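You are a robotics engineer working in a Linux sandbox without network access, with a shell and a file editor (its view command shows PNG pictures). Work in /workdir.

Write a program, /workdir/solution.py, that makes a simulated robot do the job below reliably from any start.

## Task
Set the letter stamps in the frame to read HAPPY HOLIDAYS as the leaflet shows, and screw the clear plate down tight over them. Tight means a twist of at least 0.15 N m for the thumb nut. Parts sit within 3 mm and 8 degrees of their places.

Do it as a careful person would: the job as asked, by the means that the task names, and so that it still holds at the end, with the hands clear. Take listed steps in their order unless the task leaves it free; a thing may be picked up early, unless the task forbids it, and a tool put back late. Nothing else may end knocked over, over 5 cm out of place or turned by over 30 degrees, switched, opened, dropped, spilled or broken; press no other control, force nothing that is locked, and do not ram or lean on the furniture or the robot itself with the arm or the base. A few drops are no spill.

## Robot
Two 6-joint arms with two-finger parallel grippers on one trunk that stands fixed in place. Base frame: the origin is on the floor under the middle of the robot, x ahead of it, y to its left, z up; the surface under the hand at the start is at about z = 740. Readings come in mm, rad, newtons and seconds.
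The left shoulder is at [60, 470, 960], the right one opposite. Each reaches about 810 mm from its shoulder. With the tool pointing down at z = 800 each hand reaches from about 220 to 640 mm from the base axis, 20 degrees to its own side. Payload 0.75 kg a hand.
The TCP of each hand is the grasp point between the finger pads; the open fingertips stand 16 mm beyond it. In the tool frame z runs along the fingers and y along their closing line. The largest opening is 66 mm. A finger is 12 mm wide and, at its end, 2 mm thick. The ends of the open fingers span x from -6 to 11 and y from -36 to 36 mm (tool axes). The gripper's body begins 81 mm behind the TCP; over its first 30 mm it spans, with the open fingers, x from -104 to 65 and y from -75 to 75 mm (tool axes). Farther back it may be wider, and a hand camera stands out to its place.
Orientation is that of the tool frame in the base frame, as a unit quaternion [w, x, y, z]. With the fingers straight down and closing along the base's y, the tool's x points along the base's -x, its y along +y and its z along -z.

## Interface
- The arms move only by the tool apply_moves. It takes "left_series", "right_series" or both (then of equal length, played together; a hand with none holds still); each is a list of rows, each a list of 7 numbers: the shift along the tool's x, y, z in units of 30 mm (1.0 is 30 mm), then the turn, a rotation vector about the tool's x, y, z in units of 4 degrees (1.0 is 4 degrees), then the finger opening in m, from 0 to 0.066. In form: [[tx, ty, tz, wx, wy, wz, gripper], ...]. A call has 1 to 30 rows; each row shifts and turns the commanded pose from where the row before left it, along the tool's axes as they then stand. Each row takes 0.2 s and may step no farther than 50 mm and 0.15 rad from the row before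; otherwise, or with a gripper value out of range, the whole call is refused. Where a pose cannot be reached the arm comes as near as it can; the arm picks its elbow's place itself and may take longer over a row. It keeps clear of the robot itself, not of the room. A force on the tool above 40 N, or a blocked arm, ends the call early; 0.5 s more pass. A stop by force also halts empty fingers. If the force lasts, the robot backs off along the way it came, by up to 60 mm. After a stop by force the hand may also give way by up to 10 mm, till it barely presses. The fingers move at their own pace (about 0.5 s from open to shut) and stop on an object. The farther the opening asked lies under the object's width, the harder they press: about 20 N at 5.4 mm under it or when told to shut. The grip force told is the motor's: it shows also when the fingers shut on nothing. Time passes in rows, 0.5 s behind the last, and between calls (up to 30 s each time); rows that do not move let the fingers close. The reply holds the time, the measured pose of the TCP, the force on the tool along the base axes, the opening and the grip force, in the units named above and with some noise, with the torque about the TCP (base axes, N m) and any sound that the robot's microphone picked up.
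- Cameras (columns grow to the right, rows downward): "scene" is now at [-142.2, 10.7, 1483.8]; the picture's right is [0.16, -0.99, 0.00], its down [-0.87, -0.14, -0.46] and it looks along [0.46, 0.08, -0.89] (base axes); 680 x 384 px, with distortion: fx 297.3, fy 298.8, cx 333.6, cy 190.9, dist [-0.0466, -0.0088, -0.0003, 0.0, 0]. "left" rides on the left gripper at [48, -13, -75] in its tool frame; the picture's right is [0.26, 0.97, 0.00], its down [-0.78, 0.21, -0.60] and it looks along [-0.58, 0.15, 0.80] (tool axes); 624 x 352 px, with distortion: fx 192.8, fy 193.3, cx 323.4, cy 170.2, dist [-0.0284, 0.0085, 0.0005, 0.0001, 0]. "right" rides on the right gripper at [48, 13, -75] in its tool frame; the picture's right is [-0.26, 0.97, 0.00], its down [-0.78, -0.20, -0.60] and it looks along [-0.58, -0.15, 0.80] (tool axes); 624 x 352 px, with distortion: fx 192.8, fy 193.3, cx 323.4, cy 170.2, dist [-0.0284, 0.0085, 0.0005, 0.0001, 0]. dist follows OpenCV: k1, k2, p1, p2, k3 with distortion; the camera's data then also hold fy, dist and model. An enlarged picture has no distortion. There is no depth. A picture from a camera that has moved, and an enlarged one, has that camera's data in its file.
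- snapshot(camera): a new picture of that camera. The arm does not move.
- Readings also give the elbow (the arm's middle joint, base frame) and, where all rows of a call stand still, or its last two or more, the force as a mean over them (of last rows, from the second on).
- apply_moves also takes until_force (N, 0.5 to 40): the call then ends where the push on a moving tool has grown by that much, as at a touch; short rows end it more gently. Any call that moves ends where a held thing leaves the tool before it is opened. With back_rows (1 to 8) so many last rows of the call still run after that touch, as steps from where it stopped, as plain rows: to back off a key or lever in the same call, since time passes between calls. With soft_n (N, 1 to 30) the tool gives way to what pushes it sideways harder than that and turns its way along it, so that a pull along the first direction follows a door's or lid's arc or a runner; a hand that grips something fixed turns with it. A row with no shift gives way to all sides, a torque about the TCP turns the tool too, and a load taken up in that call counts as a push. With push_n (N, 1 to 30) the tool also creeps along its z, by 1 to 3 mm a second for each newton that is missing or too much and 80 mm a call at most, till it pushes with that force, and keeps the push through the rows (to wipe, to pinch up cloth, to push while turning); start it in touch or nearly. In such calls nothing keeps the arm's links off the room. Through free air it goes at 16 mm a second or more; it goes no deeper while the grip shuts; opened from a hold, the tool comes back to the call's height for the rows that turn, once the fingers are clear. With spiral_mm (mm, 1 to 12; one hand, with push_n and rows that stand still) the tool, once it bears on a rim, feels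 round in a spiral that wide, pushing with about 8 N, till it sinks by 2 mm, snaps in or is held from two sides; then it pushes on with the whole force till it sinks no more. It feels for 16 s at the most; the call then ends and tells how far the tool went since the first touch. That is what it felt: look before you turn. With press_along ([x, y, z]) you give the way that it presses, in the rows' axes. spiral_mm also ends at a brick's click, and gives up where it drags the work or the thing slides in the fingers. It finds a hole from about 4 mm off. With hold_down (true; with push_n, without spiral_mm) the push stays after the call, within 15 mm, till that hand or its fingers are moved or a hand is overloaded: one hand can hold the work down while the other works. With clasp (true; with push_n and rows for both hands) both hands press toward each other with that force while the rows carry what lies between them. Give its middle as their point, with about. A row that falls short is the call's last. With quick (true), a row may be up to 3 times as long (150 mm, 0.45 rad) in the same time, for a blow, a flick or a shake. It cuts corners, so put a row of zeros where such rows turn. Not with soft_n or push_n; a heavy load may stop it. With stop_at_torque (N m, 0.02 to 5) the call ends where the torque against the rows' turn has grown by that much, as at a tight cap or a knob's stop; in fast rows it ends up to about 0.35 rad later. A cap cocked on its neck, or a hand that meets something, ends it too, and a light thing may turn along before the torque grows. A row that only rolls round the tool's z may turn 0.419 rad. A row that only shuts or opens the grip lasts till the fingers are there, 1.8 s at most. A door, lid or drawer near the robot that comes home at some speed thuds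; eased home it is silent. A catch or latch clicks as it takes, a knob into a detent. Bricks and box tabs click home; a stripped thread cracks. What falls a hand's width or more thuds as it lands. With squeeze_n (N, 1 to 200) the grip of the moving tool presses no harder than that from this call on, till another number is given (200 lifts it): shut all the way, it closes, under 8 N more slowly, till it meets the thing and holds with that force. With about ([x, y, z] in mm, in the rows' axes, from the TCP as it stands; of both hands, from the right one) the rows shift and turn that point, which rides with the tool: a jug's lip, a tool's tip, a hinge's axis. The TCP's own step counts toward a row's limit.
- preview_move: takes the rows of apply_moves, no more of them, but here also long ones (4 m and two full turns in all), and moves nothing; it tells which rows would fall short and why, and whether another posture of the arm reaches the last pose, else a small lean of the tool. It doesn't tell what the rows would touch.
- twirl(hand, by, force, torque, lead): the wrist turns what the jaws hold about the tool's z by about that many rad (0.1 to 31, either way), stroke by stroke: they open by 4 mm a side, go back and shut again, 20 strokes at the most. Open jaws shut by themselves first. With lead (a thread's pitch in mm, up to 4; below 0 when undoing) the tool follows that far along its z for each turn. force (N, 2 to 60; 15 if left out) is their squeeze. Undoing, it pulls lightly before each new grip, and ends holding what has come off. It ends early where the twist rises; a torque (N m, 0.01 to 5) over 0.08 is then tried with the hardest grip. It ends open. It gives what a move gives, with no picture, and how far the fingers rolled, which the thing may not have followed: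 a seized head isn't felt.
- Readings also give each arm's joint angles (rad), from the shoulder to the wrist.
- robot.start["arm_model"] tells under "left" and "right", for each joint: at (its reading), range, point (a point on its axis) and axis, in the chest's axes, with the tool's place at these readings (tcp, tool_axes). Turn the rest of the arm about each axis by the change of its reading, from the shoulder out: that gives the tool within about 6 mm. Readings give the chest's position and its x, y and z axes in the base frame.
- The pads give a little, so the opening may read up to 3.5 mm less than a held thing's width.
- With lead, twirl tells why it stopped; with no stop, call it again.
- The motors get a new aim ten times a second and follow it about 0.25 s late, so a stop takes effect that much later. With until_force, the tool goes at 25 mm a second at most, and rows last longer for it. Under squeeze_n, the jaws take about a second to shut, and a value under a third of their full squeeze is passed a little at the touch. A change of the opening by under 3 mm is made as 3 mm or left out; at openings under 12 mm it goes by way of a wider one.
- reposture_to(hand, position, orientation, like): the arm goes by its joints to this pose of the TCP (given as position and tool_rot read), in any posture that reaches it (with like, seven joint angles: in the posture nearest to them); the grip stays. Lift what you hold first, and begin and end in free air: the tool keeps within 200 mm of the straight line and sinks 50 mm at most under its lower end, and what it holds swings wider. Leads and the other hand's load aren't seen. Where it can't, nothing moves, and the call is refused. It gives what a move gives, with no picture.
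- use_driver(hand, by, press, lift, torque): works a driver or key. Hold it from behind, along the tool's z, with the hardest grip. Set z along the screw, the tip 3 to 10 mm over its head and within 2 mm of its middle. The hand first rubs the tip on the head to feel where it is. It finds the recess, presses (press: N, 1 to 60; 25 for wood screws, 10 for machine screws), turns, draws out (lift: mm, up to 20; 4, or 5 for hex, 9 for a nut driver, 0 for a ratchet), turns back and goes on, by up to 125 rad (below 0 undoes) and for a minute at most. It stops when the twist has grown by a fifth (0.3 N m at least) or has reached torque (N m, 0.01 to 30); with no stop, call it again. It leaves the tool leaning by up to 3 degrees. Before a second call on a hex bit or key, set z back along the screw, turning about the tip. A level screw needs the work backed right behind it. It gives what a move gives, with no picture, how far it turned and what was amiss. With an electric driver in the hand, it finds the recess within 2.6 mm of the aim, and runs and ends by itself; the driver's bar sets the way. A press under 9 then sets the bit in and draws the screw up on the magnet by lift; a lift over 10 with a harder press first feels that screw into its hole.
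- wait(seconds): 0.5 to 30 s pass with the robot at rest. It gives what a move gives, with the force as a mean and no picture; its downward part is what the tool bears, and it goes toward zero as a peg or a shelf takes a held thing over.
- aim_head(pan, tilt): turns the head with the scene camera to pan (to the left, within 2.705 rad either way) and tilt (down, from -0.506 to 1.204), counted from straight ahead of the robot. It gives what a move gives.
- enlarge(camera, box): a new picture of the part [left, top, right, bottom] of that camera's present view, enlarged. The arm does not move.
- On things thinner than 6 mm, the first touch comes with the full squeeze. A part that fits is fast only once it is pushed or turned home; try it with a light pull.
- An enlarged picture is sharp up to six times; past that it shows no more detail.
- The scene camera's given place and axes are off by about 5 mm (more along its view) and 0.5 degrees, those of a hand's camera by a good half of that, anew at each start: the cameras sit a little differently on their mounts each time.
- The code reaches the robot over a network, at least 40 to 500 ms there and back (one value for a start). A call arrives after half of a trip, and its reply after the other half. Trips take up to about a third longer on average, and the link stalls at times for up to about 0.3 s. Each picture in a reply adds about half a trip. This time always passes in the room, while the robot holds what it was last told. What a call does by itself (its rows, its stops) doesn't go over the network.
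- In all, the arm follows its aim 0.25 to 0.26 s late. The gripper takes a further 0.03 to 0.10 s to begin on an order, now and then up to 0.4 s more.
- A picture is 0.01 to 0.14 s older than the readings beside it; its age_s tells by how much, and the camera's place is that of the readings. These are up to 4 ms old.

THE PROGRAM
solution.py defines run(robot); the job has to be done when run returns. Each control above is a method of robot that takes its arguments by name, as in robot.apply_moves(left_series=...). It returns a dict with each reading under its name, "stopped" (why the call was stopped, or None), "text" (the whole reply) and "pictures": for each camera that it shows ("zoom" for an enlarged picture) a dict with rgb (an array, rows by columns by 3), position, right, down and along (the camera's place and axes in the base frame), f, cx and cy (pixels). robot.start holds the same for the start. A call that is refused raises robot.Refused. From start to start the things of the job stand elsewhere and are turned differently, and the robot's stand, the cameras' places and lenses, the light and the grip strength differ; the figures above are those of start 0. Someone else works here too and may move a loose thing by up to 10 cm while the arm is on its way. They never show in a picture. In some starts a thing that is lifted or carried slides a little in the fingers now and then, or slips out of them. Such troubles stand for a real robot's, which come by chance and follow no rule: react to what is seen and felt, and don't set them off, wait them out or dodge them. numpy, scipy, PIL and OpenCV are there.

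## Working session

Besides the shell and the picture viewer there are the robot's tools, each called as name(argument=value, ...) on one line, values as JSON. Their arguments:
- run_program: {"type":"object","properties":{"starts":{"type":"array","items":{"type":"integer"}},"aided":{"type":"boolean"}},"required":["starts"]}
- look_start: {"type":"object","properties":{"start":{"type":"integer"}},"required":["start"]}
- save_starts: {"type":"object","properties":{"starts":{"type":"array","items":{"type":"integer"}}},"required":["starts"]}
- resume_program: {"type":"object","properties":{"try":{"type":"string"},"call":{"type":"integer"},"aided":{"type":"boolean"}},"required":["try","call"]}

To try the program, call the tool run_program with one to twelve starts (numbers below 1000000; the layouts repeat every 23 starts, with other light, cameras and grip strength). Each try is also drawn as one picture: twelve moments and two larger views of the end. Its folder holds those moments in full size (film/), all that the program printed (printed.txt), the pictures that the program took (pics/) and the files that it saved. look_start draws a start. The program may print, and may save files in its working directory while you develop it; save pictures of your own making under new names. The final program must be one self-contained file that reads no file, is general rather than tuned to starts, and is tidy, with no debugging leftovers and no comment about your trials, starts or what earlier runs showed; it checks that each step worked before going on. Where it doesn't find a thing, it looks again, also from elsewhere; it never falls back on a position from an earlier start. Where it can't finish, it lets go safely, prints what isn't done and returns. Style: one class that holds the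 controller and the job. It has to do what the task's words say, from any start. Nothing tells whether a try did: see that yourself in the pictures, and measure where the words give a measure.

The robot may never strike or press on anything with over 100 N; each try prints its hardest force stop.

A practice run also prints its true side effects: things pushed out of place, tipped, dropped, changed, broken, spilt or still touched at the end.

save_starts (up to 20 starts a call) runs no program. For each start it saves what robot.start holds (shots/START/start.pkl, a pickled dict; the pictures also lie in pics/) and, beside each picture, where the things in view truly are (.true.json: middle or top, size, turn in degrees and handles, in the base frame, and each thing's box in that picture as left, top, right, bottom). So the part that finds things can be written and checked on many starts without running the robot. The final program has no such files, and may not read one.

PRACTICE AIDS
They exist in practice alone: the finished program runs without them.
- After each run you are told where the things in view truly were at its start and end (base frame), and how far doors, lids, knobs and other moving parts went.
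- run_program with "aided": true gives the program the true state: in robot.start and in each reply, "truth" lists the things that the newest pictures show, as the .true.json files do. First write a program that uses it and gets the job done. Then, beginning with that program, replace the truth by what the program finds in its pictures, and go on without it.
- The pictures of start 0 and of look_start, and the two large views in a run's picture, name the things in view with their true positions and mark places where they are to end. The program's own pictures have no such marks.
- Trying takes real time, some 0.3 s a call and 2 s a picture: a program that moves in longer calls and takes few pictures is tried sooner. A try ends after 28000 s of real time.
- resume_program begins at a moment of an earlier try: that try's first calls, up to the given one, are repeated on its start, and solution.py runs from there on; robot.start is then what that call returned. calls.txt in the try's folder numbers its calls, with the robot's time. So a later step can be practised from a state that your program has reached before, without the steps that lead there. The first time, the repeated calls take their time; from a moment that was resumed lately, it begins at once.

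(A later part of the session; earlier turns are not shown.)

```bash
cd /workdir; grep -v " m[0-9]* thumb" runs/021_start2/log.txt | cut -c1-200; cat runs/021_start2/printed.txt
```

```text
[1 957s] roll 3.51 q 3.061 lag -0.255 T [0.1, -0.19, 0.04] F [-6.1, -2.9, -2.0] 0.0 21.3 [237.7, 204.9, 36.6] y131.7 t179.1 None
[2 958s] roll 0 q 3.063 lag -0.257 T [-0.11, 0.15, 0.04] F [6.9, 4.1, -1.5] 35.0 0.0 [236.6, 205.8, 36.3] y131.6 t178.7 None
[3 962s] roll -5.86 q -2.79 lag -0.268 T [-0.02, 0.16, -0.01] F [0.6, 1.2, -0.8] 35.0 0.0 [237.4, 205.8, 37.7] y106.9 t178.9 None
[4 962s]   m1 frame 0.13 [346.5, 56.6, 757.6] y-97.6 t0.0 d [0.8, 0.5, 0.1] 0.4 TRUE [338.0, 62.0, 764.0] -96.0
[4 962s] NUT [101.0, -0.1, 37.2] y-60.6 t0.7
[10 972s]   settle 6 [-189.5, 159.6, 12.9] -> [-142.9, 177.0, 15.0] 88.26
[11 975s] roll 0 q -1.34 lag -0.271 T [-0.01, -0.12, 0.05] F [-2.2, -2.3, -1.0] 0.0 5.6 [259.5, 162.2, 35.5] y19.1 t174.9 None
[12 978s] roll 4.14 q 2.795 lag -0.266 T [-0.05, 0.21, -0.02] F [2.6, 1.9, 0.4] 0.0 5.3 [259.2, 162.4, 35.5] y142.3 t175.0 None
[13 979s] roll 0 q 2.799 lag -0.27 T [-0.12, 0.17, 0.03] F [6.8, 3.2, 0.4] 35.0 0.0 [258.8, 162.7, 34.7] y141.9 t174.9 None
[14 982s] roll -5.6 q -2.794 lag -0.276 T [-0.03, -0.01, -0.08] F [-0.1, -0.4, -0.5] 35.0 0.0 [259.3, 162.2, 35.1] y102.6 t174.9 None
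[15 982s]   m4 frame 0.00
[15 982s] NUT [101.0, -0.1, 37.2] y-60.6 t0.7
[21 992s]   settle 6 [-143.8, 176.4, 15.3] -> [-141.5, 176.7, 15.7] 87.25
[22 995s] roll 0 q -1.263 lag -0.27 T [-0.05, -0.02, 0.02] F [0.4, -0.1, -0.4] 0.0 6.5 [259.4, 161.0, 34.8] y15.6 t175.6 None
[23 998s] roll 4.06 q 2.793 lag -0.263 T [-0.07, 0.05, 0.03] F [-3.9, -2.9, -0.3] 0.0 5.5 [259.2, 160.9, 35.6] y143.2 t175.7 None
[24 999s] roll 0 q 2.799 lag -0.269 T [0.0, -0.09, -0.01] F [-4.6, -3.7, -0.4] 35.0 0.0 [259.0, 161.2, 35.8] y142.8 t175.6 None
[25 1003s] roll -5.6 q -2.786 lag -0.283 T [0.06, -0.2, 0.04] F [-2.5, -2.0, -1.0] 35.0 0.2 [257.5, 162.1, 36.4] y102.8 t175.4 None
[26 1003s]   m7 frame 0.00
[26 1003s] NUT [101.0, -0.1, 37.2] y-60.6 t0.7
[32 1013s]   settle 6 [-143.7, 174.6, 14.1] -> [-141.3, 176.9, 15.2] 88.82
[33 1015s] roll 0 q -1.241 lag -0.272 T [0.03, -0.02, 0.01] F [-1.3, -0.7, -1.9] 0.0 0.0 [259.6, 160.8, 35.3] y14.5 t175.8 None
[34 1018s] roll 4.04 q 2.791 lag -0.263 T [-0.03, -0.05, 0.05] F [-5.2, -2.7, -0.2] 0.0 0.2 [258.8, 161.5, 37.1] y143.5 t175.8 None
[35 1020s] roll 0 q 2.8 lag -0.272 T [-0.13, 0.14, 0.05] F [-0.6, -0.7, 1.0] 35.0 0.0 [258.2, 162.2, 37.3] y142.9 t175.6 None
[36 1024s] roll -5.6 q -2.793 lag -0.279 T [-0.17, 0.19, 0.06] F [3.5, 1.7, -0.9] 35.0 0.1 [257.8, 162.5, 37.5] y103.5 t175.6 None
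[37 1024s]   m10 frame 0.00
[37 1024s] NUT [101.0, -0.1, 37.2] y-60.6 t0.7
[43 1033s]   settle 6 [-144.1, 175.3, 13.0] -> [-141.5, 176.4, 14.6] 89.02
[44 1036s] roll 0 q -1.238 lag -0.277 T [-0.05, 0.07, 0.0] F [-2.2, -0.7, -0.8] 0.0 0.1 [259.0, 160.9, 35.8] y14.4 t175.7 None
[45 1039s] roll 4.04 q 2.786 lag -0.263 T [0.04, -0.17, 0.03] F [-5.6, -3.9, -0.5] 0.0 0.0 [259.1, 161.4, 36.5] y143.8 t175.8 None
[46 1040s] roll 0 q 2.797 lag -0.275 T [-0.11, 0.17, 0.06] F [-0.9, -0.3, 0.2] 35.0 0.0 [258.8, 161.8, 36.6] y143.1 t175.7 None
[47 1044s] roll -5.6 q -2.792 lag -0.282 T [-0.08, 0.12, 0.05] F [0.3, 0.2, -0.1] 35.0 0.1 [258.5, 161.4, 37.3] y103.5 t175.7 None
[48 1044s]   m13 frame 0.00
[48 1044s] NUT [101.0, -0.1, 37.2] y-60.6 t0.7
[54 1053s]   settle 6 [-143.3, 175.2, 13.4] -> [-140.6, 175.6, 13.5] 88.82
[55 1056s] roll 0 q -1.243 lag -0.274 T [-0.02, -0.11, 0.03] F [-3.0, -0.8, 0.6] 0.0 5.7 [257.3, 161.3, 38.7] y15.0 t175.8 None
[56 1059s] roll 4.04 q 2.784 lag -0.259 T [-0.07, 0.0, 0.06] F [-1.8, 0.0, 0.9] 0.0 5.7 [257.3, 162.0, 38.8] y143.9 t175.6 None
[57 1060s] roll 0 q 2.795 lag -0.269 T [0.14, -0.15, -0.03] F [-4.3, -1.9, -0.2] 35.0 0.0 [257.5, 162.1, 38.9] y143.3 t175.6 None
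[58 1064s] roll -5.59 q -2.783 lag -0.286 T [0.06, -0.18, 0.0] F [-3.8, -1.7, 0.2] 35.0 0.0 [257.7, 162.7, 38.6] y103.0 t175.6 None
[59 1064s]   m16 frame 0.00
[59 1064s] NUT [101.0, -0.1, 37.2] y-60.6 t0.7
[65 1073s]   settle 6 [-144.4, 174.8, 11.6] -> [-142.0, 176.6, 11.1] 88.12
[66 1076s] roll 0 q -1.255 lag -0.269 T [0.15, -0.16, -0.03] F [-7.5, -4.0, 0.7] 0.0 4.8 [258.9, 161.5, 39.4] y15.3 t175.6 None
[67 1080s] roll 4.06 q 2.795 lag -0.264 T [0.07, 0.02, -0.05] F [-3.5, -2.0, 0.6] 0.0 4.8 [258.8, 162.5, 39.8] y143.1 t175.6 None
[68 1081s] roll 0 q 2.803 lag -0.272 T [0.14, -0.13, -0.04] F [-4.8, -3.5, -0.3] 35.0 0.0 [259.4, 162.1, 39.9] y142.8 t175.8 None
[69 1085s] roll -5.6 q -2.793 lag -0.279 T [-0.07, 0.04, 0.03] F [1.0, -0.1, -0.3] 35.0 0.1 [258.5, 162.4, 40.1] y103.4 t175.6 None
[70 1085s]   m19 frame 0.00
[70 1085s] NUT [101.0, -0.1, 37.2] y-60.6 t0.7
[76 1095s]   settle 6 [-143.9, 175.4, 10.7] -> [-141.1, 177.4, 11.9] 88.44
[77 1097s] roll 0 q -1.256 lag -0.268 T [0.05, -0.14, -0.03] F [-4.9, -3.1, 1.0] 0.0 2.9 [258.5, 162.2, 39.0] y15.3 t175.5 None
[78 1100s] roll 4.06 q 2.798 lag -0.266 T [-0.06, 0.01, 0.04] F [-3.3, -2.2, 0.3] 0.0 2.9 [258.9, 161.9, 39.4] y143.0 t175.6 None
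[79 1102s] roll 0 q 2.809 lag -0.277 T [-0.08, 0.05, 0.02] F [-1.8, -1.7, 0.9] 35.0 0.1 [258.8, 162.4, 39.4] y142.4 t175.6 None
[80 1105s] roll -5.61 q -2.794 lag -0.283 T [-0.04, 0.01, 0.03] F [-3.6, -3.3, 0.5] 35.0 0.0 [258.4, 162.1, 39.7] y103.5 t175.6 None
[81 1105s]   m22 frame 0.00
[81 1105s] NUT [101.0, -0.1, 37.2] y-60.6 t0.7
[87 1115s]   settle 6 [-143.6, 175.3, 10.7] -> [-141.0, 177.2, 11.9] 88.24
[88 1118s] roll 0 q -1.259 lag -0.27 T [-0.13, 0.1, 0.03] F [-5.4, -2.5, 0.8] 0.0 5.7 [259.7, 160.8, 38.4] y15.4 t175.6 None
[89 1123s] roll 4.06 q 2.788 lag -0.258 T [-0.03, -0.07, 0.07] F [-1.1, -0.4, -0.7] 0.0 5.7 [257.9, 162.2, 39.7] y143.4 t175.4 None
[90 1124s] roll 0 q 2.801 lag -0.271 T [0.16, -0.19, -0.05] F [-5.6, -3.1, 0.0] 35.0 0.1 [258.2, 162.0, 39.8] y142.8 t175.5 None
[91 1128s] roll -5.6 q -2.785 lag -0.286 T [0.13, -0.18, -0.03] F [-3.1, -1.0, 0.2] 35.0 0.0 [258.3, 162.5, 40.0] y102.9 t175.5 None
[92 1128s]   m25 frame 0.00
[92 1128s] NUT [101.0, -0.1, 37.2] y-60.6 t0.7
[98 1137s]   settle 6 [-144.3, 175.6, 10.4] -> [-141.5, 176.7, 12.1] 89.13
[99 1140s] roll 0 q -1.227 lag -0.276 T [-0.12, 0.17, 0.04] F [-1.6, -0.2, 1.1] 0.0 5.2 [259.5, 160.9, 38.8] y13.6 t175.6 None
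[100 1143s] roll 4.03 q 2.783 lag -0.26 T [-0.1, 0.09, 0.02] F [-3.2, -1.9, 0.8] 0.0 5.7 [258.6, 161.6, 39.0] y143.8 t175.6 None
[101 1144s] roll 0 q 2.796 lag -0.272 T [0.17, -0.16, -0.06] F [-6.7, -3.6, -0.2] 35.0 0.0 [258.9, 161.6, 39.2] y143.1 t175.6 None
[102 1148s] roll -5.6 q -2.783 lag -0.288 T [0.07, -0.16, -0.04] F [-3.3, -1.9, 0.0] 35.0 0.0 [258.6, 161.8, 39.1] y102.9 t175.6 None
[103 1148s]   m28 frame 0.00
[103 1148s] NUT [101.0, -0.1, 37.2] y-60.6 t0.7
[109 1158s]   settle 6 [-143.4, 175.7, 11.2] -> [-141.1, 177.2, 11.5] 89.32
[110 1160s] roll 0 q -1.234 lag -0.268 T [-0.11, 0.15, 0.03] F [-1.0, -0.2, 0.1] 0.0 5.8 [259.8, 161.0, 39.0] y14.0 t175.6 None
[111 1164s] roll 4.03 q 2.796 lag -0.264 T [0.13, -0.17, -0.05] F [-2.8, -1.5, 0.2] 0.0 5.6 [258.7, 162.1, 40.1] y143.1 t175.6 None
[112 1166s] roll 0 q 2.807 lag -0.275 T [0.14, -0.17, -0.03] F [-4.9, -2.9, -1.0] 35.0 0.1 [259.5, 161.0, 40.4] y142.6 t175.8 None
[113 1169s] roll -5.61 q -2.789 lag -0.285 T [-0.03, 0.2, -0.01] F [1.8, 1.2, 1.1] 35.0 0.1 [258.7, 162.8, 40.8] y103.3 t175.7 None
[114 1169s]   m31 frame 0.00
[114 1169s] NUT [101.0, -0.1, 37.2] y-60.6 t0.7
[120 1180s]   settle 6 [-144.7, 176.1, 9.9] -> [-141.9, 176.8, 10.2] 88.17
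[121 1182s] roll 0 q -1.26 lag -0.271 T [0.12, -0.17, -0.01] F [-6.9, -4.7, -1.2] 0.0 5.5 [259.8, 161.5, 40.5] y15.6 t175.7 None
[122 1185s] roll 4.06 q 2.785 lag -0.256 T [-0.11, 0.2, 0.1] F [1.6, -0.2, 0.9] 0.0 5.8 [259.3, 162.4, 40.4] y143.6 t175.6 None
[123 1186s] roll 0 q 2.8 lag -0.271 T [0.1, -0.11, -0.02] F [-1.6, -0.9, -0.1] 35.0 0.1 [259.4, 162.6, 40.4] y142.8 t175.6 None
[124 1190s] roll -5.6 q -2.783 lag -0.288 T [0.0, 0.12, 0.02] F [-0.6, -0.5, -0.3] 35.0 0.1 [259.7, 162.9, 40.3] y102.9 t175.7 None
[125 1190s]   m34 frame 0.00
[125 1190s] NUT [101.0, -0.1, 37.2] y-60.6 t0.7
[131 1200s]   settle 6 [-144.4, 177.0, 10.0] -> [-142.4, 176.8, 9.2] 89.34
[132 1202s] roll 0 q -1.231 lag -0.273 T [-0.06, 0.21, 0.02] F [-2.0, -1.0, 0.9] 0.0 5.5 [258.6, 163.0, 42.8] y14.1 t175.8 None
[132 1202s] SNUG
[133 1204s] roll 0.23 q -1.007 lag -0.267 T [-0.07, -0.02, 0.05] F [-0.4, 0.2, 1.4] 35.0 0.0 [258.1, 163.2, 42.6] y1.0 t175.5 None
[134 1205s] roll 0 q -0.998 lag -0.276 T [0.09, -0.01, 0.0] F [-1.3, -0.1, 0.5] 0.0 23.1 [258.3, 163.3, 42.5] y0.6 t175.6 None
[135 1206s] roll 0.03 q -0.974 lag -0.269 T [0.05, 0.1, 0.01] F [1.3, -0.3, 1.7] 0.0 22.7 [258.5, 163.5, 42.5] y-0.7 t175.7 None
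[136 1207s] roll 0.03 q -0.946 lag -0.268 T [-0.14, 0.18, 0.09] F [5.1, 2.3, 0.9] 0.0 22.4 [258.1, 163.7, 42.2] y-2.4 t175.7 None
[137 1208s] roll 0.03 q -0.915 lag -0.269 T [0.12, -0.15, 0.01] F [-2.2, -0.4, 0.1] 0.0 22.6 [258.2, 162.8, 42.0] y-4.3 t175.6 None
[138 1209s] roll 0.03 q -0.876 lag -0.277 T [-0.04, 0.18, -0.02] F [4.7, 2.9, 0.1] 0.0 22.6 [258.4, 163.1, 41.9] y-6.3 t175.8 None
[139 1210s] roll 0.03 q -0.852 lag -0.272 T [-0.04, 0.04, 0.04] F [3.4, 1.6, -0.3] 0.0 22.3 [258.0, 163.0, 41.7] y-7.8 t175.7 None
[140 1210s]   m37 frame 0.81 [343.5, 54.4, 757.8] y-96.5 t0.3 d [-2.3, -1.7, 0.3] 1.5 TRUE [338.0, 62.0, 764.0] -96.0
[140 1210s] NUT [99.1, -0.4, 36.8] y-60.6 t0.4
[141 1211s] roll 0.03 q -0.821 lag -0.273 T [-0.1, 0.14, 0.07] F [3.9, 2.3, 0.6] 0.0 22.4 [256.3, 162.6, 39.9] y-9.4 t175.6 None
[142 1212s] roll 0.03 q -0.788 lag -0.275 T [0.06, -0.03, -0.02] F [-0.5, -0.2, 0.6] 0.0 22.8 [256.4, 162.5, 39.8] y-11.4 t175.5 None
[143 1213s] roll 0.03 q -0.763 lag -0.27 T [-0.08, 0.08, 0.04] F [4.9, 0.8, 0.4] 0.0 22.3 [255.9, 162.3, 39.5] y-12.9 t175.4 None
[144 1214s] roll 0.03 q -0.735 lag -0.268 T [0.08, -0.21, 0.04] F [-6.9, -4.2, 0.1] 0.0 22.6 [257.1, 161.2, 39.5] y-14.3 t175.6 None
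[145 1215s] roll 0.03 q -0.708 lag -0.266 T [-0.12, 0.07, 0.08] F [-0.5, -0.4, 0.9] 0.0 23.0 [256.8, 161.1, 39.7] y-16.0 t175.5 None
[146 1215s]   m40 frame 0.79 [343.6, 54.5, 758.1] y-96.7 t0.4 d [-2.4, 0.5, 0.6] 1.4 TRUE [338.0, 62.0, 764.0] -96.0
[146 1215s] NUT [99.2, -0.2, 36.8] y-60.4 t0.6
[147 1216s] roll 0.03 q -0.682 lag -0.261 T [-0.09, 0.08, 0.08] F [2.5, 1.7, 1.4] 0.0 22.2 [255.7, 162.3, 40.1] y-17.5 t175.5 None
[148 1217s] roll 0.03 q -0.647 lag -0.266 T [0.04, 0.04, -0.03] F [1.4, -0.4, 0.5] 0.0 22.8 [256.2, 162.5, 40.0] y-19.4 t175.6 None
[149 1218s] roll 0.03 q -0.62 lag -0.264 T [-0.15, 0.16, 0.05] F [4.2, 3.9, 1.0] 0.0 22.8 [256.0, 162.6, 40.0] y-21.1 t175.5 None
[150 1219s] roll 0.03 q -0.581 lag -0.272 T [0.07, -0.05, -0.02] F [-2.4, -0.9, 1.6] 0.0 22.6 [256.5, 162.8, 39.9] y-23.2 t175.7 None
[151 1220s] roll 0.03 q -0.553 lag -0.271 T [0.07, -0.11, -0.08] F [-0.7, -1.3, 1.0] 0.0 22.8 [256.4, 162.8, 39.9] y-24.8 t175.7 None
[152 1220s]   m43 frame 0.84 [344.9, 49.5, 760.7] y-96.5 t0.0 d [-1.3, -4.7, 3.2] 1.6 TRUE [338.0, 62.0, 764.0] -96.0
[152 1220s] NUT [94.4, -2.5, 33.8] y-60.5 t0.7
[153 1221s] roll 0.03 q -0.523 lag -0.27 T [0.06, -0.02, -0.01] F [1.2, -0.2, 0.7] 0.0 23.0 [251.9, 160.2, 37.3] y-26.6 t175.6 None
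[154 1222s] roll 0.03 q -0.491 lag -0.272 T [0.05, -0.07, -0.03] F [-1.6, -1.1, -0.2] 0.0 22.7 [251.9, 160.2, 37.3] y-28.4 t175.6 None
[155 1223s] roll 0.03 q -0.461 lag -0.273 T [0.11, -0.08, -0.04] F [-1.9, -1.0, -0.4] 0.0 22.7 [251.7, 160.1, 37.3] y-30.1 t175.6 None
[156 1224s] roll 0.03 q -0.427 lag -0.276 T [0.11, -0.03, -0.04] F [-2.3, -1.8, 0.2] 0.0 22.9 [252.1, 160.3, 37.3] y-31.9 t175.7 None
[157 1225s] roll 0.03 q -0.4 lag -0.273 T [0.13, -0.05, -0.03] F [-1.0, -1.5, 0.9] 0.0 22.7 [251.9, 160.3, 37.3] y-33.5 t175.7 None
[158 1225s]   m46 frame 0.99 [344.8, 48.7, 761.2] y-96.5 t0.0 d [-2.7, -0.4, 3.7] 1.5 TRUE [338.0, 62.0, 764.0] -96.0
[158 1225s] NUT [93.7, -2.6, 33.3] y-60.6 t0.7
[159 1226s] roll 0.03 q -0.368 lag -0.275 T [0.08, -0.09, 0.0] F [-1.6, -1.3, 0.1] 0.0 22.2 [251.0, 160.2, 36.7] y-35.5 t175.6 None
[160 1227s] roll 0.03 q -0.345 lag -0.269 T [-0.05, 0.12, 0.05] F [1.0, 0.8, 0.3] 0.0 22.8 [250.7, 160.0, 36.6] y-36.8 t175.5 None
[161 1228s] roll 0.03 q -0.31 lag -0.273 T [0.1, -0.12, 0.0] F [-2.2, -1.8, -0.1] 0.0 22.4 [251.1, 160.3, 36.6] y-38.7 t175.6 None
[162 1229s] roll 0.03 q -0.281 lag -0.272 T [0.05, -0.03, 0.0] F [0.6, -0.5, 0.5] 0.0 22.5 [250.9, 160.2, 36.6] y-40.3 t175.7 None
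[163 1230s] roll 0.03 q -0.253 lag -0.27 T [0.0, 0.08, 0.02] F [1.0, -0.1, 0.9] 0.0 23.1 [250.9, 160.2, 36.5] y-42.0 t175.6 None
[164 1230s]   m49 frame 0.82 [343.7, 45.1, 760.3] y-96.5 t0.0 d [-3.7, -3.3, 2.8] 1.5 TRUE [338.0, 62.0, 764.0] -96.0
[164 1230s] NUT [89.9, -1.8, 34.1] y-60.5 t0.6
[165 1231s] roll 0.03 q -0.226 lag -0.268 T [0.01, 0.03, -0.02] F [-0.5, 0.2, 0.1] 0.0 22.4 [246.4, 161.3, 37.4] y-43.6 t175.4 None
[166 1232s] roll 0.03 q -0.19 lag -0.273 T [0.09, -0.18, 0.0] F [-2.8, -1.6, -0.4] 0.0 22.4 [247.2, 160.5, 37.2] y-45.6 t175.6 None
[167 1233s] roll 0.03 q -0.17 lag -0.264 T [-0.13, 0.15, 0.05] F [5.5, 1.6, 1.2] 0.0 22.5 [246.8, 160.6, 37.2] y-46.8 t175.5 None
[168 1234s] roll 0.03 q -0.13 lag -0.273 T [0.06, -0.02, -0.02] F [0.4, 0.4, -0.6] 0.0 22.5 [247.2, 160.7, 37.1] y-48.9 t175.7 None
[169 1235s] roll 0.03 q -0.107 lag -0.267 T [-0.07, 0.07, 0.06] F [2.6, 1.9, 0.5] 0.0 22.5 [246.9, 160.8, 37.1] y-50.5 t175.4 None
[170 1235s]   m52 frame 0.69 [345.7, 46.6, 758.5] y-96.5 t0.0 d [-0.5, 1.8, 1.0] 1.5 TRUE [338.0, 62.0, 764.0] -96.0
[170 1235s] NUT [91.7, -3.7, 35.9] y-60.5 t0.7
```

```bash
cd /workdir && ls runs/020_start2/film; python3 -c "
import cv2
im=cv2.imread('runs/020_start2/film.png');print(im.shape)"; sed -n '536,560p' runs/021_start2/calls.txt | cut -c1-100 | tr '\n' ';'; echo; sed -n '536,560p' runs/020_start2/calls.txt | cut -c1-100 | tr '\n' ';'
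```

```text
00_908s.png
01_956s.png
02_956s.png
03_1018s.png
04_1019s.png
05_1019s.png
06_1068s.png
07_1068s.png
08_1139s.png
09_1139s.png
10_1139s.png
11_1139s.png
(1000, 1280, 3)
536 912.2 s apply_moves;537 912.4 s enlarge;538 914.0 s apply_moves;539 915.5 s apply_moves;540 916.8 s apply_moves;541 918.1 s apply_moves;542 919.4 s apply_moves;543 920.7 s apply_moves;544 923.0 s apply_moves;545 924.1 s apply_moves;546 926.2 s apply_moves;547 926.4 s enlarge;548 929.6 s apply_moves;549 933.9 s apply_moves;550 934.1 s enlarge;551 936.5 s apply_moves;552 937.7 s apply_moves;553 939.0 s apply_moves;554 940.3 s apply_moves;555 941.6 s apply_moves;556 942.9 s apply_moves;557 944.5 s apply_moves;558 944.6 s enlarge;559 946.1 s apply_moves;560 947.4 s apply_moves;
536 912.2 s apply_moves;537 912.4 s enlarge;538 914.0 s apply_moves;539 915.5 s apply_moves;540 916.8 s apply_moves;541 918.1 s apply_moves;542 919.4 s apply_moves;543 920.7 s apply_moves;544 923.0 s apply_moves;545 924.1 s apply_moves;546 926.2 s apply_moves;547 926.4 s enlarge;548 933.3 s apply_moves;549 937.6 s apply_moves;550 937.8 s enlarge;551 940.1 s apply_moves;552 941.4 s apply_moves;553 942.7 s apply_moves;554 944.0 s apply_moves;555 945.3 s apply_moves;556 946.8 s apply_moves;557 948.1 s apply_moves;558 948.3 s enlarge;559 949.8 s apply_moves;560 951.1 s apply_moves;
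```

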